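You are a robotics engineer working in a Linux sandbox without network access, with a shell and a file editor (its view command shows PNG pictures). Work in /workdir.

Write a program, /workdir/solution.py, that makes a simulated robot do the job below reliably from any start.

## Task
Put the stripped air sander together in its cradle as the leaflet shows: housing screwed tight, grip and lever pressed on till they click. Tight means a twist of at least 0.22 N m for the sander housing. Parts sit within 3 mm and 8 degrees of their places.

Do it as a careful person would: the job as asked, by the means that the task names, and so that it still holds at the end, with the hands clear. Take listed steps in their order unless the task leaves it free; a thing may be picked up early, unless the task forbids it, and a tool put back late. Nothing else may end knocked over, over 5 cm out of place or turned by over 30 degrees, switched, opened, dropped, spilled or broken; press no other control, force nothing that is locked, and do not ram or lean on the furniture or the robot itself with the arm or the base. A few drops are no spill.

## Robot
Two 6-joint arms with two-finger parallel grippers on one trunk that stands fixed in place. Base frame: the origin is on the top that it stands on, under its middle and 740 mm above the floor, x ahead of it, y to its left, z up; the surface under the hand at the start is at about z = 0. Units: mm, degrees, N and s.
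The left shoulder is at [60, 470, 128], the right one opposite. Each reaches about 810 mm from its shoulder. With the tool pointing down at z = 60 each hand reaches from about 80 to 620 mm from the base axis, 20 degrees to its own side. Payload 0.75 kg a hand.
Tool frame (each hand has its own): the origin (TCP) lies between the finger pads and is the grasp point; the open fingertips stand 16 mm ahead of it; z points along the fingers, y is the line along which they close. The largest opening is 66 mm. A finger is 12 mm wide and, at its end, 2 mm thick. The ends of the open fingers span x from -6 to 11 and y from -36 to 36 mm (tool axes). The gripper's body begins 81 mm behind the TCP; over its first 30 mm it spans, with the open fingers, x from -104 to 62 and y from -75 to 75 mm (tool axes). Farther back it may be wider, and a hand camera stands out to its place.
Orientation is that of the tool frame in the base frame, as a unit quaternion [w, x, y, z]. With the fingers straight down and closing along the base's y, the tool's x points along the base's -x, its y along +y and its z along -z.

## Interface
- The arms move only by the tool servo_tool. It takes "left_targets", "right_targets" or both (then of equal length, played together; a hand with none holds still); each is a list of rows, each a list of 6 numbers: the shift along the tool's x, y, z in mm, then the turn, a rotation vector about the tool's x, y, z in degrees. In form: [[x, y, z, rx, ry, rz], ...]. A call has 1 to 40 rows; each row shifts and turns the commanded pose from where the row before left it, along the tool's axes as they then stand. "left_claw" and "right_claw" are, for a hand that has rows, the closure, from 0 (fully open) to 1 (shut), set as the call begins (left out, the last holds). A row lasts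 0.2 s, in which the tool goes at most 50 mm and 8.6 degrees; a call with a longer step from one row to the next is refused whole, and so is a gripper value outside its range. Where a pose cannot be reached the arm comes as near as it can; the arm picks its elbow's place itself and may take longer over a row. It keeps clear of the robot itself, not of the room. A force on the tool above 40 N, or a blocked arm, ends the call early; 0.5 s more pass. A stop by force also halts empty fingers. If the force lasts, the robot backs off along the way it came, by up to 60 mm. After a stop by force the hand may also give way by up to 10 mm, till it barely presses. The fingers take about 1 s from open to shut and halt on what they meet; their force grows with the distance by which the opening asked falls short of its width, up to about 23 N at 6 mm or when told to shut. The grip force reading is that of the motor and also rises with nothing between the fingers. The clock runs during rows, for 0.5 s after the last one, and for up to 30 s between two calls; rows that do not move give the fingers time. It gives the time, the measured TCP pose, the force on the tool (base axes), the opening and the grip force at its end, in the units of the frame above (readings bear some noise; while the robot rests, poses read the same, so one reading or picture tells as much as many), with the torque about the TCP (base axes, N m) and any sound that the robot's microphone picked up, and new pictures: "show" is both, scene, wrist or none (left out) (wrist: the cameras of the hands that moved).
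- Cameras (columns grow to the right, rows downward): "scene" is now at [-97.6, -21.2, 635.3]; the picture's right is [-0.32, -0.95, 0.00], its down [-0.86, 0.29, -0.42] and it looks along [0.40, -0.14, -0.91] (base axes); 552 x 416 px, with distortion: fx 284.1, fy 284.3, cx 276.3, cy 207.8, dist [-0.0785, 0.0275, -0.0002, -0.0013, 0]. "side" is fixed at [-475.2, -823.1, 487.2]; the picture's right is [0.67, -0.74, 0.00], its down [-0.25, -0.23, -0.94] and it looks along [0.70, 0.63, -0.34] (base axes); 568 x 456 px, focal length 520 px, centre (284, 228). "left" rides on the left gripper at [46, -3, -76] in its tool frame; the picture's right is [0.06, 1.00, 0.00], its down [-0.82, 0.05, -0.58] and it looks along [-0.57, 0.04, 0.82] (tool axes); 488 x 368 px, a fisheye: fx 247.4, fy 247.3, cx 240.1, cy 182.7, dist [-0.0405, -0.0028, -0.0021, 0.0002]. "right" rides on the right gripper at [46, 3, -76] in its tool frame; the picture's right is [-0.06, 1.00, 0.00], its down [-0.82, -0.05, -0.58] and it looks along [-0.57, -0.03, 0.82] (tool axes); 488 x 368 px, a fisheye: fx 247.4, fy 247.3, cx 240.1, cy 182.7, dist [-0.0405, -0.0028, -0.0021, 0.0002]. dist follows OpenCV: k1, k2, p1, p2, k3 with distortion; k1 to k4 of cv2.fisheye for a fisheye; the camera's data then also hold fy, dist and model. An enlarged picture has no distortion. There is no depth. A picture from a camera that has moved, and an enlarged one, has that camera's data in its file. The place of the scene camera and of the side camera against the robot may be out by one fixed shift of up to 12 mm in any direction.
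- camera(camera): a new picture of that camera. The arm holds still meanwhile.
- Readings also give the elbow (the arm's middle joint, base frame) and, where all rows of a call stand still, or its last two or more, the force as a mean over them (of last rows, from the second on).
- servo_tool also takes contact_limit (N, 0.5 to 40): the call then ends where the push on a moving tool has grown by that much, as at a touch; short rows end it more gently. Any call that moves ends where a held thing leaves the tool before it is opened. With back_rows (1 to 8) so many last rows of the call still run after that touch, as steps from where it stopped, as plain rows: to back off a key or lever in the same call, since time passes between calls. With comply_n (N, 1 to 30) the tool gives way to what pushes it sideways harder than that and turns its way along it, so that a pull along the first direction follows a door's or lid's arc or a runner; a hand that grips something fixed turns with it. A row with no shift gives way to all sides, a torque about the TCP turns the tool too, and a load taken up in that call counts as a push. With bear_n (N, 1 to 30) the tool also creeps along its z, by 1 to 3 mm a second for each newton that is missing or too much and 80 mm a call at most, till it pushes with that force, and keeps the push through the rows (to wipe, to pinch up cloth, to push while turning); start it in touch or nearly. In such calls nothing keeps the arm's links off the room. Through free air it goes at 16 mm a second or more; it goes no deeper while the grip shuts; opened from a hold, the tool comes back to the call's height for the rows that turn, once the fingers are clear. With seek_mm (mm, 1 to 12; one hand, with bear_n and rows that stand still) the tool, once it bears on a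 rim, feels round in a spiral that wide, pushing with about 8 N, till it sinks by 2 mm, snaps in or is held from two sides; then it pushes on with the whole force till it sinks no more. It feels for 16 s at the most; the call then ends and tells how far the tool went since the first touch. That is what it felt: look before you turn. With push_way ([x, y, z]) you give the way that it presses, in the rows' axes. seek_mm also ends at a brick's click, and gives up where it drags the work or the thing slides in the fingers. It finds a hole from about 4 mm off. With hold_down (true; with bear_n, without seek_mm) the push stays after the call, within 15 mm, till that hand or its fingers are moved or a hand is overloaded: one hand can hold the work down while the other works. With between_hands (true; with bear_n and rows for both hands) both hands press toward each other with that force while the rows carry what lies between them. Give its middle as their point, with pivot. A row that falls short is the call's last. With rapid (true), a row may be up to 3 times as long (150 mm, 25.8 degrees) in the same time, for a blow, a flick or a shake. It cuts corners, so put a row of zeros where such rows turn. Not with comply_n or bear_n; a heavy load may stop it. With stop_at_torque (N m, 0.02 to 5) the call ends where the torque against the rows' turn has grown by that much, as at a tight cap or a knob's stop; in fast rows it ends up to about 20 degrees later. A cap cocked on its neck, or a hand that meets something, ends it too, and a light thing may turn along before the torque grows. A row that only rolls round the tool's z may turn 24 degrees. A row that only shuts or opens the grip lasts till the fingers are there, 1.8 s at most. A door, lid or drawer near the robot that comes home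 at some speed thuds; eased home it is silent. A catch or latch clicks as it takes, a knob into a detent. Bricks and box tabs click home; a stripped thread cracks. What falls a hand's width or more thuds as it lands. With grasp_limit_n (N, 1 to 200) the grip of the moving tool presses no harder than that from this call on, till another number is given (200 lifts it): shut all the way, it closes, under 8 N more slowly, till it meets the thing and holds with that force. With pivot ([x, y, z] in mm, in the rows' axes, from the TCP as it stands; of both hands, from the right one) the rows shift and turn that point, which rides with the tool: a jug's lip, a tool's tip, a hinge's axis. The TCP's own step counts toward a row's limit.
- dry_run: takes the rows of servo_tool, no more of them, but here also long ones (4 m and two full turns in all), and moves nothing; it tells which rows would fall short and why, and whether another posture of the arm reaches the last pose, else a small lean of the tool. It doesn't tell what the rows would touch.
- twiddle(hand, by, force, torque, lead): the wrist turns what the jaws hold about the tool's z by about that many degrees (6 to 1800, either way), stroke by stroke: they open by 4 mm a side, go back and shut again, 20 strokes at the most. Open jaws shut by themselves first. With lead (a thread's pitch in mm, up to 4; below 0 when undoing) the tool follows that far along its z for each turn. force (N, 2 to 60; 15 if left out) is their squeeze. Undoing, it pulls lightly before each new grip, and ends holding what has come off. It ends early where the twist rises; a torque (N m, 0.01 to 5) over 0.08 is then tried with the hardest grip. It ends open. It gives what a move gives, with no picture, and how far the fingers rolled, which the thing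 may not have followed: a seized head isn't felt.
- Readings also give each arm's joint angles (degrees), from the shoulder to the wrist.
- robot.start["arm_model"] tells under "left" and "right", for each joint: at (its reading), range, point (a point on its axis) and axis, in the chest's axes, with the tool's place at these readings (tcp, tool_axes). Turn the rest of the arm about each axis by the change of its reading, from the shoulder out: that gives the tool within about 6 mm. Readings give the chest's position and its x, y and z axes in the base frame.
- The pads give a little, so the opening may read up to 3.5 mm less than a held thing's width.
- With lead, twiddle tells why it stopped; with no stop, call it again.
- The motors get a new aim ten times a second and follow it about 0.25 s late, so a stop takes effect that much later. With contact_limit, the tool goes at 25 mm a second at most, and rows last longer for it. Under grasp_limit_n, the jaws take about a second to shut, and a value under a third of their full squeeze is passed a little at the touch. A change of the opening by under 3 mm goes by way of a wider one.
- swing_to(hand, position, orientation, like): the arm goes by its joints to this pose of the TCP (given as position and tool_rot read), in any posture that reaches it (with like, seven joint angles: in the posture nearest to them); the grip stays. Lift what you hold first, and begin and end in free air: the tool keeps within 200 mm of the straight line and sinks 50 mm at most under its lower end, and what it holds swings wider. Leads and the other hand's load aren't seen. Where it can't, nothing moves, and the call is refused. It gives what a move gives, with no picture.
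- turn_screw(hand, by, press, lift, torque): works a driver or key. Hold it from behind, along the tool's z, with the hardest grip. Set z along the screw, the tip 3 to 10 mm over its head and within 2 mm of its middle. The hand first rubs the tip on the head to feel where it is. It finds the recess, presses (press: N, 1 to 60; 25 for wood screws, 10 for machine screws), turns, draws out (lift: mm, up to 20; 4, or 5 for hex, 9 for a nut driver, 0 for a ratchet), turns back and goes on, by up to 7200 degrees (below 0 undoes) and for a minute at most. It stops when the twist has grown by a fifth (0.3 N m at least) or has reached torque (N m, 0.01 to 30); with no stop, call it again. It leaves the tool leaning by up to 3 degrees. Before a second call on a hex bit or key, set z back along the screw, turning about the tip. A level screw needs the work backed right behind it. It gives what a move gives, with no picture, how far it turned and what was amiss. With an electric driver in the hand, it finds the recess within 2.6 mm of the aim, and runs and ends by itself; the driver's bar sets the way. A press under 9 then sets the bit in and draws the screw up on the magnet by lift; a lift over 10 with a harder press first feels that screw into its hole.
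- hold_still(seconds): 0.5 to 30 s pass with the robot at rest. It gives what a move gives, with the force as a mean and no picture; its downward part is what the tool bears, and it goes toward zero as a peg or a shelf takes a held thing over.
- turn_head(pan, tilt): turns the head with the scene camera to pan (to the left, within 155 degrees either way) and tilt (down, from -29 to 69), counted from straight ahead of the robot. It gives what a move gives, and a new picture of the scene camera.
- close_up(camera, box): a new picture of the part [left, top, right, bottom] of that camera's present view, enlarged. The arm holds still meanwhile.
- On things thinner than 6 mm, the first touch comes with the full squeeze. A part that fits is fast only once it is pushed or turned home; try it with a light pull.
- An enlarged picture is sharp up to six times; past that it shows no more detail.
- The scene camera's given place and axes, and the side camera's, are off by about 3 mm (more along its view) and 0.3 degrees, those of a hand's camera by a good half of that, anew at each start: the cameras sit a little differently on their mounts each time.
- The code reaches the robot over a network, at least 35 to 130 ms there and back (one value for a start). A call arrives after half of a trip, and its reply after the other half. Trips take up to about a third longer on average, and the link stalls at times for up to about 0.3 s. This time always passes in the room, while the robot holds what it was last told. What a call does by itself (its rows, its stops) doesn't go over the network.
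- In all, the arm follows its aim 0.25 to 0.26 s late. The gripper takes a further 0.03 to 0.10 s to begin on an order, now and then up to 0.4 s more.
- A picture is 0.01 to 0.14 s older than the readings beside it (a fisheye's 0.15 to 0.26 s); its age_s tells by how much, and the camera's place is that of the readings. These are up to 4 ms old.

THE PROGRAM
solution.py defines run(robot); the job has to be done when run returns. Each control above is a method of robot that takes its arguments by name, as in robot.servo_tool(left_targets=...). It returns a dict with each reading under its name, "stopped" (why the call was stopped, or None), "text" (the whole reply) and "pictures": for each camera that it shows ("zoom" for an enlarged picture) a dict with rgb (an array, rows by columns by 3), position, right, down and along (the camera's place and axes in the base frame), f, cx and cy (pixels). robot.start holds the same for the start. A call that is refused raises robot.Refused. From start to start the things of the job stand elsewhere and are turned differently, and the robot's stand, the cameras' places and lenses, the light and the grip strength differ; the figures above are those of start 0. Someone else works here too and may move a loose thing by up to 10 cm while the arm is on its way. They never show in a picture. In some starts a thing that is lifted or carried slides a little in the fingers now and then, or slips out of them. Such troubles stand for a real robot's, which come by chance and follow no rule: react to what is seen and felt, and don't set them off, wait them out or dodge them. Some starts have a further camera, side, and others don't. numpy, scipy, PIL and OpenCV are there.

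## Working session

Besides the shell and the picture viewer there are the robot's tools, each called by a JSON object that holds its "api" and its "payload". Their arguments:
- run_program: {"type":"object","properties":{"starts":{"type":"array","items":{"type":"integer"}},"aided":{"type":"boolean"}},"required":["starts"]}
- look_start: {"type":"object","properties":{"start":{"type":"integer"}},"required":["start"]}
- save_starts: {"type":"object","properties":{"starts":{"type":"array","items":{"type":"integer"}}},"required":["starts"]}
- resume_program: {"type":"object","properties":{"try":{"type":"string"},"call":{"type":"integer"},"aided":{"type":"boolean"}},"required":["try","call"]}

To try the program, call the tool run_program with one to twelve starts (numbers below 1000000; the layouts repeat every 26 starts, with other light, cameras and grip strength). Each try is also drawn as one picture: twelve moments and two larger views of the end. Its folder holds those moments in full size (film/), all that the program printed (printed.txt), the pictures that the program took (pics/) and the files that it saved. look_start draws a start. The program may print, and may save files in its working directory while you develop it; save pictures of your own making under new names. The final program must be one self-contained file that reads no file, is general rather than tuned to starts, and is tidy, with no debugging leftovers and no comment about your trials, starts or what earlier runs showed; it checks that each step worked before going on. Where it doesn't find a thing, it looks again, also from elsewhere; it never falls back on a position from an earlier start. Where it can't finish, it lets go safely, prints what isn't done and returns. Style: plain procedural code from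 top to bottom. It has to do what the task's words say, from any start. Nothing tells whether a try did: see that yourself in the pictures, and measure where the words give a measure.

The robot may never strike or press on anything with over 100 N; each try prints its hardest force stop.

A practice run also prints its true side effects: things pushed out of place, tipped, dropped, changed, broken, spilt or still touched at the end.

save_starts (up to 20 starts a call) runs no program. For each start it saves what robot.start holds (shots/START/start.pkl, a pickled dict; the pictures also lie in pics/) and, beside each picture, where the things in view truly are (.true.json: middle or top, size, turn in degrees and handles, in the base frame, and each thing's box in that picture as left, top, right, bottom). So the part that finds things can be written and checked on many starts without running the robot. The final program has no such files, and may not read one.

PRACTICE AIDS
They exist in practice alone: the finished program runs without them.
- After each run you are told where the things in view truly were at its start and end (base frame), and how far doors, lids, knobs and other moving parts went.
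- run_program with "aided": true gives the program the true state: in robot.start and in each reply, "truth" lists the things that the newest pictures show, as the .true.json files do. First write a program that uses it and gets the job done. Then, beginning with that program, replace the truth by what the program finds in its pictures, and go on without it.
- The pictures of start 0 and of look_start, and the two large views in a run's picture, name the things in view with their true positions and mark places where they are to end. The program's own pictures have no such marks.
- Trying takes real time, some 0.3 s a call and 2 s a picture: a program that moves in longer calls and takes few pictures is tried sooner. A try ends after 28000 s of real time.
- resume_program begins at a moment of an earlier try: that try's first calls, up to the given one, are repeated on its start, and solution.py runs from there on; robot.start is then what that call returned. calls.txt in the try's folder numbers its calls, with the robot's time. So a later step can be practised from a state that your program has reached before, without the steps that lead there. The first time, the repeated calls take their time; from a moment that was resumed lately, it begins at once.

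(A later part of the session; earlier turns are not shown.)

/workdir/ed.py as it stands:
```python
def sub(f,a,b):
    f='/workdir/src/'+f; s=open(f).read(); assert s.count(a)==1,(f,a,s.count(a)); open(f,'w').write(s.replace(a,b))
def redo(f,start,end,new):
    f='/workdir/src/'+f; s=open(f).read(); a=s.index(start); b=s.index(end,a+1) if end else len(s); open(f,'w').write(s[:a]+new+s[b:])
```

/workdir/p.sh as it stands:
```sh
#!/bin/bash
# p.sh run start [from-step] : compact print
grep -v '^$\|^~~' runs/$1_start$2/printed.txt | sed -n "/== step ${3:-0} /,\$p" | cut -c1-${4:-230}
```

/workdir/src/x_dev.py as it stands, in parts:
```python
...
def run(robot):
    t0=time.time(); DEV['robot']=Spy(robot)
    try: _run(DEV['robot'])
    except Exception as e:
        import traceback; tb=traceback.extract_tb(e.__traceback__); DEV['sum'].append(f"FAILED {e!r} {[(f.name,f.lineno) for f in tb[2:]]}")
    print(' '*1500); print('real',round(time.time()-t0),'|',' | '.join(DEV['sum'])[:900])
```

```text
   settle c652 True [-0.1  0.   2.6] [ 0.  -0.1 -0.1]
   <servo_tool c656> | heard: snap
   lower to 79.3 c656 True [ 0.3 -0.   8.6] [ 0.1 -0.4  5.1] [ 0.  -0.4  2.2] [0.3 0.1 0.2] [ 0.   0.  -0.2] F [-2.3, 0.3, 1.7]
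   press_home c656 (True, np.float64(79.5), [-2.3, 0.3, 1.7])
The sander is assembled.
                                                                                                                                                                                                                                                                                                                                                                                                                                                                                                                                                                                                                                                                                                                                                                                                                                                                                                                                                                                                                                                                                                                                                                                                                                                                                                                                                                                                                                                                                                                                                            
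real 1537 | upper plate c379: the upper plate has slipped out of the fingers

start 3: the program ran to its end; ended at 924 s after 670 calls; force stops 0; side effects: none; picture: runs/034_start3/film.png
truly, at the start (base frame, mm): ball bearing middle [243.0, 112.0, 22.0], turned -96.0 degrees; ball bearing middle [252.0, 192.0, 22.0], turned -96.0 degrees; bronze end plate middle [260.0, 271.0, 23.0], turned -66.0 degrees; motor cylinder middle [331.0, 183.0, 29.0], turned -71.0 degrees; slotted rotor middle [323.0, 104.0, 29.0], turned -86.0 degrees; bronze end plate middle [340.0, 263.0, 23.0], turned -136.0 degrees; rotor vane middle [150.0, -73.0, 21.0], turned -119.0 degrees; rotor vane middle [134.0, -101.0, 21.0], turned -119.0 degrees; rotor vane middle [119.0, -129.0, 21.0], turned -119.0 degrees; rotor vane middle [103.0, -157.0, 21.0], turned -119.0 degrees; rotor vane middle [87.0, -185.0, 21.0], turned -119.0 degrees; sander housing middle [329.0, -290.0, 32.0], turned -94.0 degrees; palm grip middle [303.0, -441.0, 24.0], turned -69.0 degrees; paddle lever middle [239.0, -464.0, 36.0], turned -69.0 degrees; sander foot middle [270.0, -37.0, 47.0], turned -90.0 degrees; motor parts board middle [292.0, 188.0, 9.0], turned -96.0 degrees
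truly, at the end (base frame, mm): ball bearing middle [270.0, -51.0, 88.0], turned -101.0 degrees; ball bearing middle [269.0, -51.0, 48.0], turned -110.0 degrees; bronze end plate middle [269.0, -51.0, 53.0], turned -91.0 degrees; motor cylinder middle [269.0, -51.0, 68.0], turned -89.0 degrees; slotted rotor middle [269.0, -51.0, 68.0], turned -96.0 degrees; bronze end plate middle [270.0, -51.0, 84.0], turned -91.0 degrees; rotor vane middle [262.0, -59.0, 68.0], turned -130.0 degrees; rotor vane middle [275.0, -61.0, 68.0], turned 121.0 degrees; rotor vane middle [281.0, -48.0, 68.0], turned -169.0 degrees; rotor vane middle [271.0, -38.0, 68.0], turned -98.0 degrees; sander housing middle [270.0, -79.0, 72.0], turned -89.0 degrees; palm grip middle [269.0, -51.0, 108.0], turned -57.0 degrees; paddle lever middle [269.0, -71.0, 100.0], turned -89.0 degrees; lever rest middle [272.0, -452.0, 28.0], turned -70.0 degrees; leaflet middle [539.0, -389.0, 133.0], turned -87.0 degrees; motor parts board middle [292.0, 188.0, 9.0], turned -96.0 degrees
/197 [-0.47 -0.16  1.1   0.    0.    0.15]
   settle c644 True [-0.1 -0.7  3. ] [-0.1 -0.2  0.4]
   lower to 26.1 c651 True [-0.4 -0.6 40.2] [-0.  -0.7 32.8] [-0.4 -0.5 23.8] [ 0.3 -0.7 16.1] [-0.4 -0.7  8.6] [-0.1 -1.1  1.3] [-0.7 -1.4 -0.3] [-0.  -0.1  0.6] F [0.8, 0.7, 1.9]
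   take_hold c653 23.1
   [f131_housing c658] [ 0.33  0.41  0.38  0.08 -0.11 -0.06] cradle m1.00/84  foot m0.97/35 [-0.01  0.35  0.    0.    0.    0.  ] housing m0.30/101 [ 0.14  0.14  0.03 -0.   -0.   -0.12]
   [f132_lever c658]  lever m0.79/194 [-1.61 -0.59  0.56 -0.77  0.05 -0.97]
   check_held c658 (array([-32.01,  -0.96,  26.25]), array([-0.01, -0.  , -1.  ]), 23.1)
   settle c660 True [-0.1 -0.9  2.7] [-0.3  0.5  1.1] [-0.  -0.   0.3]
   <servo_tool c665> | heard: snap
   lower to 79.5 c665 True [-0.1  0.5  7.7] [0.1 0.1 4.2] [0.2 0.2 2. ] [0.2 0.  0.6] [ 0.2 -0.1 -0.2] [-0.1  0.1  0.2] F [-1.6, -0.7, 8.0]
   press_home c665 (True, np.float64(79.3), [-1.6, -0.7, 8.0])
The sander is assembled.
                                                                                                                                                                                                                                                                                                                                                                                                                                                                                                                                                                                                                                                                                                                                                                                                                                                                                                                                                                                                                                                                                                                                                                                                                                                                                                                                                                                                                                                                                                                                                            
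real 1594 |

start 5: the program ran to its end; ended at 1182 s after 771 calls; force stops 1, the hardest at 46 N; side effects: none; picture: runs/034_start5/film.png
truly, at the start (base frame, mm): ball bearing middle [236.0, 114.0, 22.0], turned -110.0 degrees; ball bearing middle [264.0, 189.0, 22.0], turned -110.0 degrees; bronze end plate middle [292.0, 264.0, 23.0], turned -80.0 degrees; motor cylinder middle [339.0, 161.0, 29.0], turned -85.0 degrees; slotted rotor middle [311.0, 86.0, 29.0], turned -100.0 degrees; bronze end plate middle [367.0, 236.0, 23.0], turned -150.0 degrees; rotor vane middle [271.0, -219.0, 21.0], turned -110.0 degrees; rotor vane middle [260.0, -249.0, 21.0], turned -110.0 degrees; rotor vane middle [249.0, -279.0, 21.0], turned -110.0 degrees; rotor vane middle [239.0, -309.0, 21.0], turned -110.0 degrees; rotor vane middle [228.0, -339.0, 21.0], turned -110.0 degrees; sander housing middle [361.0, -199.0, 32.0], turned -75.0 degrees; palm grip middle [296.0, -464.0, 24.0], turned -94.0 degrees; paddle lever middle [228.0, -459.0, 36.0], turned -94.0 degrees; vane holder middle [249.0, -279.0, 9.0], turned -110.0 degrees; leaflet middle [528.0, -495.0, 133.0], turned -89.0 degrees
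truly, at the end (base frame, mm): ball bearing middle [236.0, 114.0, 22.0], turned -110.0 degrees; ball bearing middle [221.0, -100.0, 48.0], turned -129.0 degrees; bronze end plate middle [221.0, -100.0, 53.0], turned -89.0 degrees; motor cylinder middle [222.0, -100.0, 68.0], turned -92.0 degrees; slotted rotor middle [221.0, -100.0, 68.0], turned -63.0 degrees; bronze end plate middle [367.0, 236.0, 23.0], turned -150.0 degrees; rotor vane middle [220.0, -111.0, 68.0], turned -99.0 degrees; rotor vane middle [233.0, -106.0, 68.0], turned 153.0 degrees; rotor vane middle [225.0, -91.0, 80.0], turned -107.0 degrees; rotor vane middle [238.0, -318.0, 21.0], turned -109.0 degrees; rotor vane middle [228.0, -347.0, 21.0], turned -109.0 degrees; sander housing middle [361.0, -199.0, 32.0], turned -75.0 degrees; palm grip middle [296.0, -464.0, 24.0], turned -94.0 degrees; paddle lever middle [228.0, -459.0, 36.0], turned -94.0 degrees; lever rest middle [266.0, -462.0, 28.0], turned -94.0 degrees; leaflet middle [528.0, -495.0, 133.0], turned -89.0 degrees
0.2 -0.2  0.5] F [-0.6, 1.1, 17.7]
   <servo_tool c764> | stops so far: 1, the hardest at 46 N
   wiggle c764 (3,)
   <servo_tool c765> | stops so far: 1, the hardest at 46 N
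   <servo_tool c766> | stops so far: 1, the hardest at 46 N
   lower to 10.0 c766 False [ 0.8 -1.4  2.5] [ 0.9 -1.4  2.2] [ 0.2 -0.5  0.4] F [-2.5, 1.7, 24.5]
   <servo_tool c767> | stops so far: 1, the hardest at 46 N
   <servo_tool c768> | stops so far: 1, the hardest at 46 N
   <servo_tool c769> | stops so far: 1, the hardest at 46 N
   <servo_tool c770> | stops so far: 1, the hardest at 46 N
   <swing_to c771> | stops so far: 1, the hardest at 46 N
Not done: vane 3, vane 4, vane 5, upper plate, upper bearing, housing, tightening the housing, grip, lever rest, lever
                                                                                                                                                                                                                                                                                                                                                                                                                                                                                                                                                                                                                                                                                                                                                                                                                                                                                                                                                                                                                                                                                                                                                                                                                                                                                                                                                                                                                                                                                                                                                            
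real 2205 | vane 3 c346: the vane does not go in | vane 3 c440: the vane does not go in | vane 3 c538: the vane does not go in | vane 3 c622: the vane does not go in | vane 3 c675: the vane does not sit right | vane 3 c754: the vane does not go in

start 6: the program ran to its end; ended at 1265 s after 862 calls; force stops 0; side effects: none; picture: runs/034_start6/film.png
truly, at the start (base frame, mm): ball bearing middle [257.0, 164.0, 22.0], turned -91.0 degrees; ball bearing middle [259.0, 244.0, 22.0], turned -91.0 degrees; bronze end plate middle [261.0, 324.0, 23.0], turned -61.0 degrees; motor cylinder middle [339.0, 242.0, 29.0], turned -66.0 degrees; slotted rotor middle [337.0, 162.0, 29.0], turned -81.0 degrees; bronze end plate middle [341.0, 322.0, 23.0], turned -131.0 degrees; rotor vane middle [113.0, -161.0, 21.0], turned -91.0 degrees; rotor vane middle [112.0, -193.0, 21.0], turned -91.0 degrees; rotor vane middle [112.0, -225.0, 21.0], turned -91.0 degrees; rotor vane middle [111.0, -257.0, 21.0], turned -91.0 degrees; rotor vane middle [110.0, -289.0, 21.0], turned -91.0 degrees; sander housing middle [324.0, -268.0, 32.0], turned -90.0 degrees; palm grip middle [324.0, -476.0, 24.0], turned -106.0 degrees; paddle lever middle [259.0, -457.0, 36.0], turned -106.0 degrees; sander foot middle [270.0, -38.0, 47.0], turned -90.0 degrees; motor parts board middle [299.0, 243.0, 9.0], turned -91.0 degrees
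truly, at the end (base frame, mm): ball bearing middle [269.0, -51.0, 48.0], turned -103.0 degrees; ball bearing middle [269.0, -51.0, 88.0], turned -112.0 degrees; bronze end plate middle [269.0, -51.0, 53.0], turned -91.0 degrees; motor cylinder middle [268.0, -51.0, 68.0], turned -88.0 degrees; slotted rotor middle [269.0, -51.0, 68.0], turned -95.0 degrees; bronze end plate middle [270.0, -51.0, 84.0], turned -91.0 degrees; rotor vane middle [281.0, -48.0, 68.0], turned -164.0 degrees; rotor vane middle [270.0, -39.0, 68.0], turned -96.0 degrees; sander housing middle [270.0, -79.0, 72.0], turned -88.0 degrees; palm grip middle [269.0, -51.0, 108.0], turned 5.0 degrees; paddle lever middle [186.0, -270.0, 18.0], turned 144.0 degrees; lever rest middle [293.0, -468.0, 28.0], turned -107.0 degrees; motor parts board middle [299.0, 243.0, 9.0], turned -91.0 degrees; leaflet middle [608.0, -449.0, 133.0], turned -104.0 degrees; vane holder middle [112.0, -228.0, 9.0], turned -91.0 degrees
7  0.03 -0.29  3.37]
   [f333_lever c851]  lever m0.16/197 [-0.14  0.95 -0.29 -1.24 -0.65 -1.77]
   [f334_lever c851]  lever m0.30/197 [-0.21 -0.48 -0.02  1.06 -0.72 -1.65]
   [f335_lever c851]  lever m0.16/197 [ 0.7  -0.36  1.95  1.53  0.81  0.94]
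   [f336_lever c851]  lever m0.22/197 [ 0.38 -0.17  0.19  1.06 -0.29 -2.44]
   inspect c851 ('lever', None, None)
   [f337_lever c854]  lever m0.28/157 [ 0.82 -0.81 -0.01  0.    0.   -2.67]
   [f338_lever c854]  lever m0.56/197 [-1.06  0.07  0.02  0.    0.    0.7 ]
   [f339_lever c854]  lever m0.61/197 [-1.33 -0.19  0.    0.    0.    0.75]
   [f340_lever c857]  lever m0.22/197 [-0.07  4.33  1.08  0.    0.    1.85]
lever: the lever is no longer where it was
Not done: lever
                                                                                                                                                                                                                                                                                                                                                                                                                                                                                                                                                                                                                                                                                                                                                                                                                                                                                                                                                                                                                                                                                                                                                                                                                                                                                                                                                                                                                                                                                                                                                            
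real 2057 | lever c713: the lever has slipped out of the fingers | lever c751: cannot find the lever | lever c789: cannot find the lever | lever c804: the lever is no longer where it was | lever c842: cannot find the lever | lever c857: the lever is no longer where it was

start 7: the program ran to its end; ended at 1280 s after 846 calls; force stops 0; side effects: none; picture: runs/034_start7/film.png
truly, at the start (base frame, mm): ball bearing middle [270.0, 148.0, 22.0], turned -91.0 degrees; ball bearing middle [271.0, 228.0, 22.0], turned -91.0 degrees; bronze end plate middle [273.0, 308.0, 23.0], turned -61.0 degrees; motor cylinder middle [351.0, 226.0, 29.0], turned -66.0 degrees; slotted rotor middle [350.0, 146.0, 29.0], turned -81.0 degrees; bronze end plate middle [353.0, 306.0, 23.0], turned -131.0 degrees; rotor vane middle [113.0, -122.0, 21.0], turned -67.0 degrees; rotor vane middle [126.0, -152.0, 21.0], turned -67.0 degrees; rotor vane middle [138.0, -181.0, 21.0], turned -67.0 degrees; rotor vane middle [150.0, -211.0, 21.0], turned -67.0 degrees; rotor vane middle [162.0, -241.0, 21.0], turned -67.0 degrees; sander housing middle [345.0, -280.0, 32.0], turned -73.0 degrees; palm grip middle [322.0, -436.0, 24.0], turned -65.0 degrees; paddle lever middle [260.0, -464.0, 36.0], turned -65.0 degrees; sander foot middle [270.0, -38.0, 47.0], turned -90.0 degrees; motor parts board middle [311.0, 227.0, 9.0], turned -91.0 degrees
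truly, at the end (base frame, mm): ball bearing middle [270.0, 148.0, 22.0], turned -91.0 degrees; ball bearing middle [271.0, -49.0, 48.0], turned -112.0 degrees; bronze end plate middle [271.0, -49.0, 53.0], turned -92.0 degrees; motor cylinder middle [270.0, -50.0, 68.0], turned -87.0 degrees; slotted rotor middle [271.0, -50.0, 68.0], turned -74.0 degrees; bronze end plate middle [353.0, 306.0, 23.0], turned -131.0 degrees; rotor vane middle [267.0, -60.0, 68.0], turned -110.0 degrees; rotor vane middle [280.0, -57.0, 68.0], turned 142.0 degrees; rotor vane middle [153.0, -188.0, 19.0], turned 13.0 degrees; rotor vane middle [162.0, -234.0, 21.0], turned 21.0 degrees; rotor vane middle [167.0, -256.0, 19.0], turned -69.0 degrees; sander housing middle [345.0, -280.0, 32.0], turned -73.0 degrees; palm grip middle [322.0, -436.0, 24.0], turned -65.0 degrees; paddle lever middle [260.0, -464.0, 36.0], turned -65.0 degrees; lever rest middle [295.0, -449.0, 28.0], turned -65.0 degrees; motor parts board middle [311.0, 227.0, 9.0], turned -91.0 degrees
.2  3.4] [0.2 0.  0.2]
   lower to 66.8 c825 False [ 0.3  0.5 16.2] [ 0.5  0.9 12.2] [0.5 0.6 9.9] [0.1 1.5 9.5] [-0.4  2.3  8.4] [ 0.8 -0.1  0.2] F [0.1, 3.2, 12.1]
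   wiggle c826 (3,)
   lower to 66.8 c829 False [-3.1  2.6  3.5] [-3.   2.7  3.4] [-3.   2.9  3.4] [0.8 0.2 0.5] F [-1.3, 1.1, 14.8]
   wiggle c830 (5,)
   lower to 66.8 c832 False [-2.6  3.7  3.5] [-2.3  4.2  3.3] [ 1.3 -0.1  0.6] F [-0.1, 0.2, 16.1]
vane 3: the vane does not go in
   settle c836 True [0.2 0.  3. ] [ 0.2 -0.3  0. ]
   lower to 9.9 c841 True [0.5 0.2 9.8] [0.6 0.4 6.5] [0.8 0.  2.3] [0.8 0.3 1.3] [ 0.6 -0.6 -0.5] [ 0.1 -0.4 -0. ] F [-0.1, 1.3, 1.8]
Not done: vane 3, vane 4, vane 5, upper plate, upper bearing, housing, tightening the housing, grip, lever rest, lever
                                                                                                                                                                                                                                                                                                                                                                                                                                                                                                                                                                                                                                                                                                                                                                                                                                                                                                                                                                                                                                                                                                                                                                                                                                                                                                                                                                                                                                                                                                                                                            
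real 2349 | vane 3 c377: the vane does not go in | vane 3 c468: the vane does not go in | vane 3 c548: the vane does not go in | vane 3 c636: the vane does not go in | vane 3 c726: the vane does not go in | vane 3 c834: the vane does not go in

start 8: the program ran to its end; ended at 1154 s after 815 calls; force stops 0; side effects: none; picture: runs/034_start8/film.png
truly, at the start (base frame, mm): ball bearing middle [134.0, 99.0, 22.0], turned -77.0 degrees; ball bearing middle [115.0, 177.0, 22.0], turned -77.0 degrees; bronze end plate middle [96.0, 255.0, 23.0], turned -47.0 degrees; motor cylinder middle [193.0, 196.0, 29.0], turned -52.0 degrees; slotted rotor middle [212.0, 118.0, 29.0], turned -67.0 degrees; bronze end plate middle [174.0, 273.0, 23.0], turned -117.0 degrees; sander housing middle [357.0, -234.0, 32.0], turned -92.0 degrees; palm grip middle [341.0, -493.0, 24.0], turned -78.0 degrees; paddle lever middle [275.0, -506.0, 36.0], turned -78.0 degrees; leaflet middle [546.0, -435.0, 133.0], turned -88.0 degrees; lever rest middle [312.0, -499.0, 28.0], turned -78.0 degrees; vane holder middle [94.0, -235.0, 9.0], turned -101.0 degrees
truly, at the end (base frame, mm): ball bearing middle [219.0, -101.0, 88.0], turned -71.0 degrees; ball bearing middle [219.0, -101.0, 48.0], turned -72.0 degrees; bronze end plate middle [219.0, -101.0, 53.0], turned -91.0 degrees; motor cylinder middle [218.0, -101.0, 68.0], turned -86.0 degrees; slotted rotor middle [219.0, -101.0, 68.0], turned -92.0 degrees; bronze end plate middle [219.0, -101.0, 84.0], turned -89.0 degrees; sander housing middle [221.0, -129.0, 72.0], turned -86.0 degrees; palm grip middle [219.0, -101.0, 108.0], turned -53.0 degrees; paddle lever middle [220.0, -121.0, 100.0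], turned -85.0 degrees; lever rest middle [310.0, -499.0, 28.0], turned -78.0 degrees; leaflet middle [546.0, -435.0, 133.0], turned -88.0 degrees; motor parts board middle [154.0, 186.0, 9.0], turned -77.0 degrees; vane holder middle [95.0, -242.0, 9.0], turned -101.0 degrees
8 -0.2 16.7] [0.8 0.1 8.2] [0.9 0.3 2. ] [0.9 0.4 0.5] [ 0.4 -0.2  0.7] F [-0.5, 0.7, 2.3]
   take_hold c793 23.2
   [f216_housing c798] [-0.27 -0.    0.23  0.1  -0.02 -0.01] cradle m1.00/85  foot m0.97/36 [0.15 0.34 0.   0.   0.   0.  ] housing m0.35/102 [ 0.1   1.12  0.06  0.    0.   -0.08]
   [f217_lever c798]  lever m0.78/196 [-0.07 -0.13  0.87 -1.47 -0.05 -0.45]
   check_held c798 (array([-31.77,  -0.78,  26.81]), array([-0.04,  0.  , -1.  ]), 23.2)
   settle c803 True [0.7 1.2 3. ] [-0.9 -0.4  1.8] [0.9 0.1 1.8] [-1.1 -0.5  0.4] [-0.4 -0.6  0.6] [ 0.1 -0.   0.4]
   <servo_tool c807> | heard: snap
   lower to 79.2 c810 True [0.3 0.5 6.6] [0.1 0.2 2.8] [0.  0.4 2.1] [0.1 0.1 0.6] [0.2 0.1 0.5] [0.2 0.1 0.5] [0.2 0.3 0.5] [0.3 0.  0.4] F [-1.9, -0.8, 13.0]
   press_home c810 (True, np.float64(79.6), [-1.9, -0.8, 13.0])
The sander is assembled.
                                                                                                                                                                                                                                                                                                                                                                                                                                                                                                                                                                                                                                                                                                                                                                                                                                                                                                                                                                                                                                                                                                                                                                                                                                                                                                              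                                                                                                                                                                                                                                              
real 1913 | rotor c263: the rotor does not go in | vane 1 c363: the vane does not sit right | vane 1 c385: the fingers have missed the vane

start 9: the program ran to its end; ended at 954 s after 684 calls; force stops 0; side effects: none; picture: runs/034_start9/film.png
truly, at the start (base frame, mm): ball bearing middle [199.0, 137.0, 22.0], turned -78.0 degrees; ball bearing middle [181.0, 215.0, 22.0], turned -78.0 degrees; bronze end plate middle [164.0, 293.0, 23.0], turned -48.0 degrees; motor cylinder middle [259.0, 232.0, 29.0], turned -53.0 degrees; slotted rotor middle [277.0, 154.0, 29.0], turned -68.0 degrees; bronze end plate middle [242.0, 311.0, 23.0], turned -118.0 degrees; rotor vane middle [87.0, -106.0, 21.0], turned -63.0 degrees; rotor vane middle [102.0, -135.0, 21.0], turned -63.0 degrees; rotor vane middle [116.0, -163.0, 21.0], turned -63.0 degrees; rotor vane middle [131.0, -192.0, 21.0], turned -63.0 degrees; rotor vane middle [145.0, -220.0, 21.0], turned -63.0 degrees; sander housing middle [288.0, -230.0, 32.0], turned -80.0 degrees; palm grip middle [296.0, -420.0, 24.0], turned -86.0 degrees; paddle lever middle [228.0, -424.0, 36.0], turned -86.0 degrees; sander foot middle [270.0, -38.0, 47.0], turned -90.0 degrees; motor parts board middle [220.0, 224.0, 9.0], turned -78.0 degrees
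truly, at the end (base frame, mm): ball bearing middle [269.0, -51.0, 88.0], turned -77.0 degrees; ball bearing middle [269.0, -51.0, 48.0], turned -81.0 degrees; bronze end plate middle [270.0, -51.0, 53.0], turned -92.0 degrees; motor cylinder middle [268.0, -51.0, 68.0], turned -87.0 degrees; slotted rotor middle [269.0, -51.0, 68.0], turned -90.0 degrees; bronze end plate middle [269.0, -51.0, 84.0], turned -91.0 degrees; rotor vane middle [262.0, -60.0, 68.0], turned -127.0 degrees; rotor vane middle [276.0, -60.0, 68.0], turned 126.0 degrees; rotor vane middle [281.0, -47.0, 68.0], turned -162.0 degrees; rotor vane middle [269.0, -40.0, 68.0], turned -88.0 degrees; sander housing middle [269.0, -79.0, 72.0], turned -90.0 degrees; palm grip middle [269.0, -51.0, 108.0], turned -56.0 degrees; paddle lever middle [269.0, -71.0, 100.0], turned -90.0 degrees; leaflet middle [506.0, -447.0, 133.0], turned -103.0 degrees; lever rest middle [281.0, -421.0, 28.0], turned -87.0 degrees; motor parts board middle [220.0, 224.0, 9.0], turned -77.0 degrees
38  0.26 -0.11  0.    0.    0.17]
   settle c656 True [ 0.1 -0.2  3.8] [-0.1 -0.   0.1]
   lower to 24.8 c663 True [ 0.4 -0.1 40.6] [ 1.1 -0.  32.9] [ 0.9 -0.2 24.6] [ 1.3 -0.4 16.4] [ 0.5 -0.5  8.5] [ 1.3 -0.5  1. ] [ 0.9 -0.5  0.2] [-0.2 -0.1  0. ] F [0.7, 0.2, 2.1]
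   take_hold c665 23.0
   [f134_housing c670] [ 0.12 -0.01  0.53  0.09 -0.09 -0.02] cradle m1.00/86  foot m0.97/37 [0.19 0.38 0.   0.   0.   0.  ] housing m0.28/101 [0.15 0.57 0.26 0.   0.   0.02]
   [f135_lever c670]  lever m0.83/197 [-0.82 -0.04  0.81 -1.46 -0.3  -0.6 ]
   check_held c670 (array([-31.95,  -0.85,  26.59]), array([-0.03, -0.01, -1.  ]), 23.0)
   settle c672 True [0.9 0.6 4.3] [-0.4 -0.2 -0. ] [0.1 0.1 0.1]
   <servo_tool c675> | heard: snap
   lower to 78.5 c679 False [-0.3 -0.2  6.2] [-0.  -0.1  2. ] [0.1 0.2 1.3] [0.1 0.2 1.3] [0.1 0.2 1.2] [0.2 0.4 1.2] [0.2 0.4 1.3] [ 0.4 -0.  -0. ] F [0.6, 1.3, 13.1]
   press_home c679 (True, np.float64(79.8), [0.6, 1.3, 13.1])
The sander is assembled.
                                                                                                                                                                                                                                                                                                                                                                                                                                                                                                                                                                                                                                                                                                                                                                                                                                                                                                                                                                                                                                                                                                                                                                                                                                                                                                                                                                                                                                                                                                                                                            
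real 1619 |

start 10: the program ran to its end; ended at 1571 s after 1024 calls; force stops 0; side effects: none; picture: runs/034_start10/film.png
truly, at the start (base frame, mm): ball bearing middle [185.0, 159.0, 22.0], turned -108.0 degrees; ball bearing middle [209.0, 235.0, 22.0], turned -108.0 degrees; bronze end plate middle [234.0, 311.0, 23.0], turned -78.0 degrees; motor cylinder middle [285.0, 210.0, 29.0], turned -83.0 degrees; slotted rotor middle [261.0, 134.0, 29.0], turned -98.0 degrees; bronze end plate middle [310.0, 286.0, 23.0], turned -148.0 degrees; rotor vane middle [166.0, -128.0, 21.0], turned -91.0 degrees; rotor vane middle [166.0, -160.0, 21.0], turned -91.0 degrees; rotor vane middle [165.0, -192.0, 21.0], turned -91.0 degrees; rotor vane middle [165.0, -224.0, 21.0], turned -91.0 degrees; rotor vane middle [164.0, -256.0, 21.0], turned -91.0 degrees; sander housing middle [375.0, -270.0, 32.0], turned -81.0 degrees; palm grip middle [385.0, -433.0, 24.0], turned -80.0 degrees; paddle lever middle [318.0, -444.0, 36.0], turned -80.0 degrees; sander foot middle [270.0, -38.0, 47.0], turned -90.0 degrees; lever rest middle [356.0, -438.0, 28.0], turned -80.0 degrees
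truly, at the end (base frame, mm): ball bearing middle [184.0, 158.0, 22.0], turned -108.0 degrees; ball bearing middle [270.0, -56.0, 54.0], turned -118.0 degrees; bronze end plate middle [270.0, -56.0, 58.0], turned -91.0 degrees; motor cylinder middle [270.0, -58.0, 74.0], turned -93.0 degrees; slotted rotor middle [270.0, -58.0, 73.0], turned -70.0 degrees; bronze end plate middle [309.0, 284.0, 23.0], turned -149.0 degrees; rotor vane middle [281.0, -65.0, 73.0], turned 146.0 degrees; rotor vane middle [250.0, -65.0, 85.0], turned -83.0 degrees; rotor vane middle [280.0, -50.0, 74.0], turned -143.0 degrees; rotor vane middle [266.0, -47.0, 74.0], turned -70.0 degrees; sander housing middle [375.0, -270.0, 32.0], turned -81.0 degrees; palm grip middle [385.0, -433.0, 24.0], turned -80.0 degrees; paddle lever middle [318.0, -444.0, 36.0], turned -80.0 degrees; lever rest middle [356.0, -438.0, 28.0], turned -80.0 degrees; leaflet middle [558.0, -441.0, 133.0], turned -85.0 degrees; motor parts board middle [247.0, 222.0, 9.0], turned -108.0 degrees
005 (3,)
   lower to 80.3 c1006 False [ 0.8 -2.  18.8] [-0.9 -0.4  0.4] F [2.0, -2.3, 12.5]
   wiggle c1007 (5,)
   lower to 80.3 c1007 False  F [0.9, 0.6, 9.4]
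upper plate: the upper plate does not go in
   settle c1011 True [-0.1 -0.5  2.8] [-0.  -0.2 -0.3]
   lower to 18.1 c1019 False [-0.3 -0.5  9.3] [-0.6 -0.3  5.4] [-0.  -0.6  2. ] [-0.2 -0.6  1.6] [-0.1 -0.8  1.1] [-0.  -0.8  0.9] [-0.  -0.9  1. ] [ 0.1 -1.1  0.9] [-0.2 -0.3 -0.4] F [-1.7, 1.4, 15.9]
Not done: upper plate, upper bearing, housing, tightening the housing, grip, lever rest, lever
                                                                                                                                                                                                                                                                                                                                                                                                                                                                                                                                                                                                                                                                                                                                                                                                                                                                                                                                                                                                                                                                                                                                                                                                                                                                                                                                                                                                                                                                                                                                                            
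real 2981 | vane 3 c337: the vane does not go in | vane 3 c429: the vane does not go in | vane 3 c485: the vane does not sit right | upper plate c596: the upper plate does not sit right | upper plate c681: the upper plate does not go in | upper plate c768: the upper plate does not go in | upper plate c847: the upper plate does not go in | upper plate c931: the upper plate does not go in | upper plate c1009: the upper plate does not go in

start 11: the program ran to its end; ended at 1021 s after 723 calls; force stops 0; side effects: none; picture: runs/034_start11/film.png
truly, at the start (base frame, mm): ball bearing middle [270.0, 85.0, 22.0], turned -98.0 degrees; ball bearing middle [281.0, 164.0, 22.0], turned -98.0 degrees; bronze end plate middle [292.0, 243.0, 23.0], turned -68.0 degrees; motor cylinder middle [360.0, 153.0, 29.0], turned -73.0 degrees; slotted rotor middle [350.0, 74.0, 29.0], turned -88.0 degrees; bronze end plate middle [371.0, 232.0, 23.0], turned -138.0 degrees; rotor vane middle [174.0, -250.0, 21.0], turned -127.0 degrees; rotor vane middle [155.0, -276.0, 21.0], turned -127.0 degrees; rotor vane middle [135.0, -302.0, 21.0], turned -127.0 degrees; rotor vane middle [116.0, -327.0, 21.0], turned -127.0 degrees; rotor vane middle [97.0, -353.0, 21.0], turned -127.0 degrees; sander housing middle [360.0, -258.0, 32.0], turned -101.0 degrees; palm grip middle [396.0, -480.0, 24.0], turned -88.0 degrees; paddle lever middle [328.0, -482.0, 36.0], turned -88.0 degrees; vane holder middle [135.0, -302.0, 9.0], turned -127.0 degrees; lever rest middle [366.0, -481.0, 28.0], turned -88.0 degrees
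truly, at the end (base frame, mm): ball bearing middle [269.0, -100.0, 48.0], turned -109.0 degrees; ball bearing middle [269.0, -100.0, 88.0], turned -113.0 degrees; bronze end plate middle [269.0, -100.0, 53.0], turned -91.0 degrees; motor cylinder middle [269.0, -100.0, 68.0], turned -89.0 degrees; slotted rotor middle [270.0, -100.0, 68.0], turned -94.0 degrees; bronze end plate middle [269.0, -100.0, 84.0], turned -90.0 degrees; rotor vane middle [258.0, -95.0, 68.0], turned -21.0 degrees; rotor vane middle [281.0, -98.0, 68.0], turned -165.0 degrees; sander housing middle [269.0, -128.0, 72.0], turned -91.0 degrees; palm grip middle [269.0, -100.0, 108.0], turned -59.0 degrees; paddle lever middle [269.0, -120.0, 100.0], turned -91.0 degrees; lever rest middle [364.0, -481.0, 28.0], turned -88.0 degrees; leaflet middle [583.0, -387.0, 133.0], turned -85.0 degrees; vane holder middle [153.0, -281.0, 9.0], turned -127.0 degrees; motor parts board middle [321.0, 158.0, 9.0], turned -98.0 degrees
]
   take_hold c704 23.1
   [f181_housing c709] [ 0.28  0.06 -0.09  0.04 -0.02 -0.06] cradle m1.00/84  foot m0.97/35 [0.07 0.09 0.   0.   0.   0.  ] housing m0.21/101 [-0.17  0.96 -0.08 -0.   -0.    0.11]
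   [f182_lever c709]  lever m0.78/195 [-0.41 -0.53  1.14 -1.35 -0.2  -0.64]
   check_held c709 (array([-31.94,  -0.53,  26.35]), array([-0.03, -0.  , -1.  ]), 23.1)
   settle c710 True [0.5 0.3 3.3] [ 0.1 -0.3  0.3]
   <servo_tool c715> | heard: snap
   lower to 78.8 c718 False [0.6 0.3 9.1] [-0.1 -0.3  6.6] [-0.3 -0.1  2.8] [-0.3 -0.1  1.5] [-0.7 -0.3  0.7] [-0.6 -0.2  0.6] [-0.7 -0.2  0.6] [-0.7 -0.   0.6] [0.2 0.1 0.4] F [-1.6, -1.3, 14.2]
   press_home c718 (True, np.float64(79.4), [-1.6, -1.3, 14.2])
The sander is assembled.
                                                                                                                                                                                                                                                                                                                                                                                                                                                                                                                                                                                                                                                                                                                                                                                                                                                                                                                                                                                                                                                                                                                                                                                                                                                                                                                                                                                                                                                                                                                                                            
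real 1669 | vane 4 c329: the vane is no longer where it was | vane 4 c340: the vane is no longer where it was | vane 4 c351: the vane is no longer where it was | vane 4 c362: the vane is no longer where it was | vane 5 c412: the fingers have missed the vane

start 12: the program ran to its end; ended at 920 s after 658 calls; force stops 0; side effects: none; picture: runs/034_start12/film.png
truly, at the start (base frame, mm): ball bearing middle [167.0, 112.0, 22.0], turned -84.0 degrees; ball bearing middle [159.0, 192.0, 22.0], turned -84.0 degrees; bronze end plate middle [150.0, 272.0, 23.0], turned -54.0 degrees; motor cylinder middle [238.0, 200.0, 29.0], turned -59.0 degrees; slotted rotor middle [247.0, 121.0, 29.0], turned -74.0 degrees; bronze end plate middle [230.0, 280.0, 23.0], turned -124.0 degrees; rotor vane middle [119.0, -78.0, 21.0], turned -112.0 degrees; rotor vane middle [107.0, -108.0, 21.0], turned -112.0 degrees; rotor vane middle [95.0, -138.0, 21.0], turned -112.0 degrees; rotor vane middle [83.0, -167.0, 21.0], turned -112.0 degrees; rotor vane middle [71.0, -197.0, 21.0], turned -112.0 degrees; sander housing middle [325.0, -218.0, 32.0], turned -62.0 degrees; palm grip middle [315.0, -430.0, 24.0], turned -90.0 degrees; paddle lever middle [247.0, -429.0, 36.0], turned -90.0 degrees; sander foot middle [270.0, -38.0, 47.0], turned -90.0 degrees; motor parts board middle [198.0, 196.0, 9.0], turned -84.0 degrees
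truly, at the end (base frame, mm): ball bearing middle [269.0, -51.0, 48.0], turned -78.0 degrees; ball bearing middle [269.0, -51.0, 88.0], turned -80.0 degrees; bronze end plate middle [269.0, -50.0, 53.0], turned -90.0 degrees; motor cylinder middle [269.0, -51.0, 68.0], turned -90.0 degrees; bronze end plate middle [269.0, -51.0, 84.0], turned -90.0 degrees; sander housing middle [269.0, -79.0, 72.0], turned -90.0 degrees; palm grip middle [269.0, -51.0, 108.0], turned 4.0 degrees; paddle lever middle [269.0, -71.0, 100.0], turned -89.0 degrees; lever rest middle [283.0, -431.0, 28.0], turned -91.0 degrees; leaflet middle [608.0, -450.0, 133.0], turned -74.0 degrees; motor parts board middle [198.0, 196.0, 9.0], turned -84.0 degrees
f130_lever c632]  lever m0.88/197 [ 0.16  0.53 -0.16  0.    0.    0.46]
   settle c633 True [-0.1  0.3  3.6] [ 0.  -0.2  0.2]
   lower to 24.8 c640 True [ 0.7  0.1 40.5] [ 0.6 -0.  31.8] [-0.  -0.1 24.6] [ 1.1  0.3 16.6] [1.  0.4 8.6] [ 1.9 -0.1  1.1] [ 1.2 -0.1 -0.2] [ 0.5 -0.2  0.8] F [0.6, 0.1, 2.6]
   take_hold c642 23.2
   [f131_housing c647] [-0.71  0.02  0.1   0.14  0.06 -0.06] cradle m1.00/84  foot m0.97/35 [0.16 0.3  0.   0.   0.   0.  ] housing m0.42/99 [ 0.13  1.39  0.2  -0.   -0.    0.12]
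   [f132_lever c647]  lever m0.82/192 [-1.68  0.3   0.57 -1.34  0.46 -0.36]
   check_held c647 (array([-32.74,  -0.81,  26.79]), array([-0.03, -0.  , -1.  ]), 23.2)
   settle c648 True [-0.4  0.1  3.9] [0.1 0.1 0.4]
   <servo_tool c653> | heard: snap
   lower to 79.0 c653 True [-0.1  0.8  9. ] [-0.2  0.1  5.6] [-0.   0.1  1.4] [0.  0.1 1.2] [-0.2  0.1  0.3] [0.1 0.1 0.5] F [-1.5, 0.6, 5.7]
   press_home c653 (True, np.float64(79.3), [-1.5, 0.6, 5.7])
The sander is assembled.
                                                                                                                                                                                                                                                                                                                                                                                                                                                                                                                                                                                                                                                                                                                                                                                                                                                                                                                                                                                                                                                                                                                                                                                                                                                                                                                                                                                                                                                                                                                                                            
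real 1530 |
```

```bash
cd /workdir && sed -i "s/print(' '\*1500)/print(' '*2600)/" src/x_dev.py
./p.sh 034 7 4 260 | sed -n '1,/vane 3: /p' | sed 's/array//g' | grep -v 'f0.._vane.*m0.[0-3]' | head -80
```

```text
== step 4 at call 162 t 201.8
   [f037_rotor c165]  rotor m0.67/158 [0.01 0.71 0.01 0.   0.   2.2 ]
   [f038_rotor c168]  rotor m1.00/158 [-1.46 -0.77  0.19  0.    0.    0.9 ]
   settle c169 True [-0.6  0.1  2.8] [ 0.2 -0.1 -0.3]
   lower to 34.2 c174 True [-0.6 -0.  11.6] [-0.3  0.3  2.8] [-0.3  0.1  1.2] [-0.3 -0.   0.5] [-0.  -0.2 -0.8] [ 0.3 -0.2 -0.2] F [1.0, -0.9, 2.4]
   take_hold c176 31.0
   [f039_foot c181] [ 0.12 -0.09  0.27  0.11 -0.07 -0.09] cradle m0.97/95  foot m0.88/153 [ 0.05  0.03  0.    0.    0.   -0.27]
   [f040_rotor c181]  rotor m0.91/157 [-0.51 -0.09 -0.04  0.36 -0.13  0.12]
   check_held c181 (([ 4.82, -0.04, 30.06]), ([ 0.15,  0.06, -0.99]), 31.0)
   settle c182 True [-0.4 -0.2  2. ] [ 0.1 -0.2 -0.1]
   lower to 65.3 c190 False [-0.8  0.1 30.5] [-0.6  0.5 26. ] [-0.6  0.2 23.3] [-0.6  0.1 20.6] [-0.8  0.2 17.6] [-0.3 -0.1 15. ] [-0.2 -0.1 13.2] [-0.1 -0.3 13.1] [-0.2 -0.4 -0. ] F [0.3, -0.5, 11.7]
   wiggle c191 (3,)
   lower to 65.3 c192 False [-0.1 -0.3 12.1] [-0.4 -0.4  0.3] F [1.4, -0.6, 12.2]
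   wiggle c193 (5,)
   lower to 65.3 c194 False [ 0.3 -1.2 12. ] [-0.8 -0.6  0.4] F [-0.5, -0.2, 13.5]
   [f041_foot c199] [-0.41  0.08 -0.32 -0.06 -0.04  0.  ] cradle m0.97/97  foot m0.87/153 [-0.03 -0.01  0.    0.    0.   -0.01]
   [f042_rotor c199]  rotor m0.94/158 [ 0.24 -0.62  0.18 -2.06 -0.8  -0.36]
   check_held c199 (([ 4.13, -0.03, 29.99]), ([ 0.12,  0.05, -0.99]), 31.0)
   settle c200 True [0.1 0.1 0.8] [ 0.3 -0.1  0. ]
   lower to 65.3 c207 False [-0.3  0.8 27.7] [-0.3  0.4 24.9] [-0.7  0.5 20.9] [-0.5  0.3 17.9] [-0.7  0.4 13.2] [-0.6 -0.1 12.9] [-0.6 -0.  12.8] [ 0.1 -0.1  0.2] F [2.2, -3.3, 9.7]
   wiggle c208 (3,)
   lower to 65.3 c210 False [-0.6  0.2 11.9] [-0.5  0.  11.8] [-0.3 -0.4  0.3] F [0.0, -0.4, 14.1]
   wiggle c211 (5,)
   lower to 65.3 c211 False  F [0.3, -1.7, 12.3]
   [f043_foot c216] [-0.23  0.23 -0.06  0.01 -0.08  0.02] cradle m0.97/100  foot m0.88/151 [ 0.01  0.02  0.    0.    0.   -0.15]
   [f044_rotor c216]  rotor m0.94/158 [ 0.24 -0.61  0.29 -2.15 -0.84 -0.28]
   check_held c216 (([ 3.44, -0.03, 29.77]), ([ 0.08,  0.03, -1.  ]), 31.0)
   settle c218 True [-0.8  0.3 -4.7] [0.7 0.1 1.6] [ 0.6 -0.  -0. ]
   lower to 65.3 c228 True [ 0.3  0.4 29.6] [-0.6  0.4 24.6] [-0.5  0.6 21.5] [-0.5  0.6 17.4] [-0.5  0.4 14.9] [-0.7  0.8  9.9] [-0.8  0.8  6.2] [-0.7  0.3  4.2] [-0.8  0.8  0.7] [-0.7  0.6 -0.3] [0.9 0.  0.1] F [2.6, -6.2, 0.7]
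   [f045_foot c234] [ 0.61  0.06  0.13 -0.04  0.19 -0.03] cradle m1.00/119  foot m0.88/185 [-0.02  0.02  0.    0.    0.    0.  ]
   [f046_rotor c234]  rotor m0.89/141 [-0.12  0.23  0.27  0.05 -0.1  -0.79]
   inspect c234 ('rotor', ([-0.12,  0.23,  0.27,  0.05, -0.1 , -0.79]), ([57.27, -0.79]))
== step 5 at call 234 t 295.4
   [f047_holder c239]  holder m1.00/100 [-0.13 -0.3   0.    0.    0.   -0.94]
== step 6 at call 239 t 305.2
   [f048_holder c242]  holder m1.00/100 [-0.07  0.29  0.    0.    0.   -0.95]
   [f049_vane c242]  vane m1.00/76 [ 0.21 -0.24 -0.    0.    0.   -4.75]
   [f050_vane c245]  vane m0.86/76 [-0.42  0.16  0.01  0.79  0.08  2.64]
   settle c246 True [-0.2 -0.1  3.1] [-0.1 -0.1  0.2]
   lower to 25.5 c250 True [ 0.2 -0.2 10.7] [0.3 0.  2.7] [ 0.4 -0.7  0.8] [ 0.5 -0.2 -0. ] [-0.1 -0.2 -0.1] F [-1.0, 0.6, 2.4]
   take_hold c252 1.9
   [f051_rotor c257] [-0.28 -0.16  0.1  -0.01 -0.12  0.05] cradle m1.00/109  foot m0.91/160 [0.01 0.04 0.   0.   0.   0.61] rotor m0.93/85 [ 0.04 -0.69 -0.05 -0.    0.   -0.04]
   [f052_vane c257]  vane m0.79/34 [-0.05 -0.43 -0.01 -1.44  0.77  0.01]
   check_held c257 (([ 3.65,  0.06, 30.45]), ([ 0.2 ,  0.  , -0.98]), 1.9)
   settle c258 True [-0.4  0.4  3.3] [0.  0.2 0. ]
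   lower to 66.4 c265 True [-0.4  0.1 16.5] [-0.4 -0.1 12.6] [-0.3  0.1  9.7] [-0.3  0.   6.1] [-0.1 -0.   2.7] [0.1 0.3 1. ] [-0.   0.5  0.2] [0.  0.1 0.2] F [0.6, 0.6, 2.9]
   [f053_rotor c271] [-0.2  -0.39 -0.09  0.04 -0.09  0.04] cradle m1.00/114  foot m0.91/171 [ 0.   -0.08  0.    0.    0.    0.24] rotor m0.97/104 [ 0.03 -0.12  0.19 -0.   -0.    0.08]
   [f054_vane c271]  vane m0.89/35 [ 0.07  0.03  1.24  0.23 -0.26  0.52]
   inspect c271 ('vane', ([ 0.07,  0.03,  1.24,  0.23, -0.26,  0.52]), ([ 58.65, 142.92]))
== step 7 at call 271 t 339.6
   [f055_holder c274]  holder m0.99/100 [ 0.29  1.51  0.    0.    0.   -0.7 ]
   [f057_vane c274]  vane m1.00/76 [ 0.08 -0.05 -0.    0.    0.   -4.43]
   [f058_vane c277]  vane m0.96/76 [ 0.05  0.7   0.02  0.21 -1.45  3.56]
   settle c278 True [0.4 0.3 2.9] [ 0.  -0.1  0.7]
   lower to 25.5 c282 True [ 0.6  0.2 10.3] [0.6 0.3 2.8] [0.6 0.5 0.9] [0.7 0.8 0.1] [ 0.2 -0.1  0.5] F [-1.0, 0.0, 1.4]
   take_hold c284 1.9
   [f059_rotor c289] [ 0.34  0.01  0.06  0.11  0.14 -0.15] cradle m1.00/108  foot m0.92/113 [-0.1   0.06  0.    0.    0.    0.31] rotor m0.96/142 [ 0.13  0.55  0.03 -0.    0.   -0.04]
   [f060_vane c289]  vane m0.86/36 [-0.51  0.19 -0.18  0.81  0.01  0.13]
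   check_held c289 (([ 0.73,  0.24, 30.92]), ([-0.25, -0.01, -0.97]), 1.9)
   settle c291 True [ 1.7 -0.   3.8] [-0.3  0.   0.6] [ 0.2 -0.2  0. ]
   lower to 66.8 c296 True [ 0.  -0.2 13.2] [ 0.   0.5 10.5] [-0.1  0.   6.4] [ 0.1 -0.   2.9] [ 0.1 -0.   0.5] [ 0.2 -0.2 -0.1] F [-0.4, 0.6, 1.4]
   [f061_rotor c302] [ 0.2  -0.   -0.1  -0.06  0.04  0.02] cradle m1.00/112  foot m0.91/117 [ 0.07 -0.04  0.    0.    0.    0.09] rotor m0.99/152 [-0.22 -0.21 -0.14  0.    0.   -1.22]
   [f062_vane c302]  vane m1.00/21 [-0.25  0.26  0.15 -0.45 -0.39  0.3 ]
   inspect c302 ('vane', ([-0.25,  0.26,  0.15, -0.45, -0.39,  0.3 ]), ([57.46, 33.05]))
== step 8 at call 302 t 379.4
   [f063_holder c305]  holder m0.98/100 [ 0.12  0.04  0.    0.    0.   -0.97]
   [f066_vane c305]  vane m1.00/76 [ 0.07  0.12 -0.    0.    0.   -2.01]
   [f067_vane c308]  vane m1.00/88 [ 0.33  0.11 -0.02 -0.77 -1.14  1.74]
   settle c310 True [0.7 1.  2.9] [-0.7 -0.4  1.8] [-0.   0.2  0.6]
   lower to 25.5 c313 True [-0.4 -0.1  9.2] [-0.1 -0.1  1.2] [-0.5 -1.  -0.8] [-0.1  0.1  0.6] F [0.0, 0.4, 2.7]
   take_hold c315 1.9
   [f068_rotor c320] [-0.09  0.12 -0.2  -0.14 -0.1   0.14] cradle m1.00/112  foot m0.91/128 [-0.12 -0.05  0.    0.    0.   -0.11] rotor m0.96/138 [ 0.08 -0.11  0.31  0.    0.   -0.06]
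   [f069_vane c320]  vane m0.55/17 [-0.03 -0.62  0.36  0.49 -0.03  0.07]
   [f071_vane c320]  vane m0.92/38 [-1.46  0.05  0.1   0.38  1.17  0.12]
   check_held c320 (([-4.97, -0.58, 27.81]), ([-0.48,  0.  , -0.88]), 1.9)
   settle c325 True [-1.1  0.6  3.4] [1.8 1.  9.5] [-0.8  0.5 -5.6] [-0.9 -1.7 -3. ] [-0.3  0.5 -0.5] [0.3 0.  0. ]
   lower to 66.8 c328 False [-0.4  0.7 12.4] [-0.3  0.9 12. ] [ 0.4  1.4 12. ] [ 0.6 -0.5 -0. ] F [-3.6, 1.1, 10.9]
   wiggle c329 (3,)
   lower to 66.8 c330 False [ 0.6  1.9 11.9] [ 1.  -0.9  0.2] F [-2.4, -0.5, 11.7]
   wiggle c331 (5,)
```

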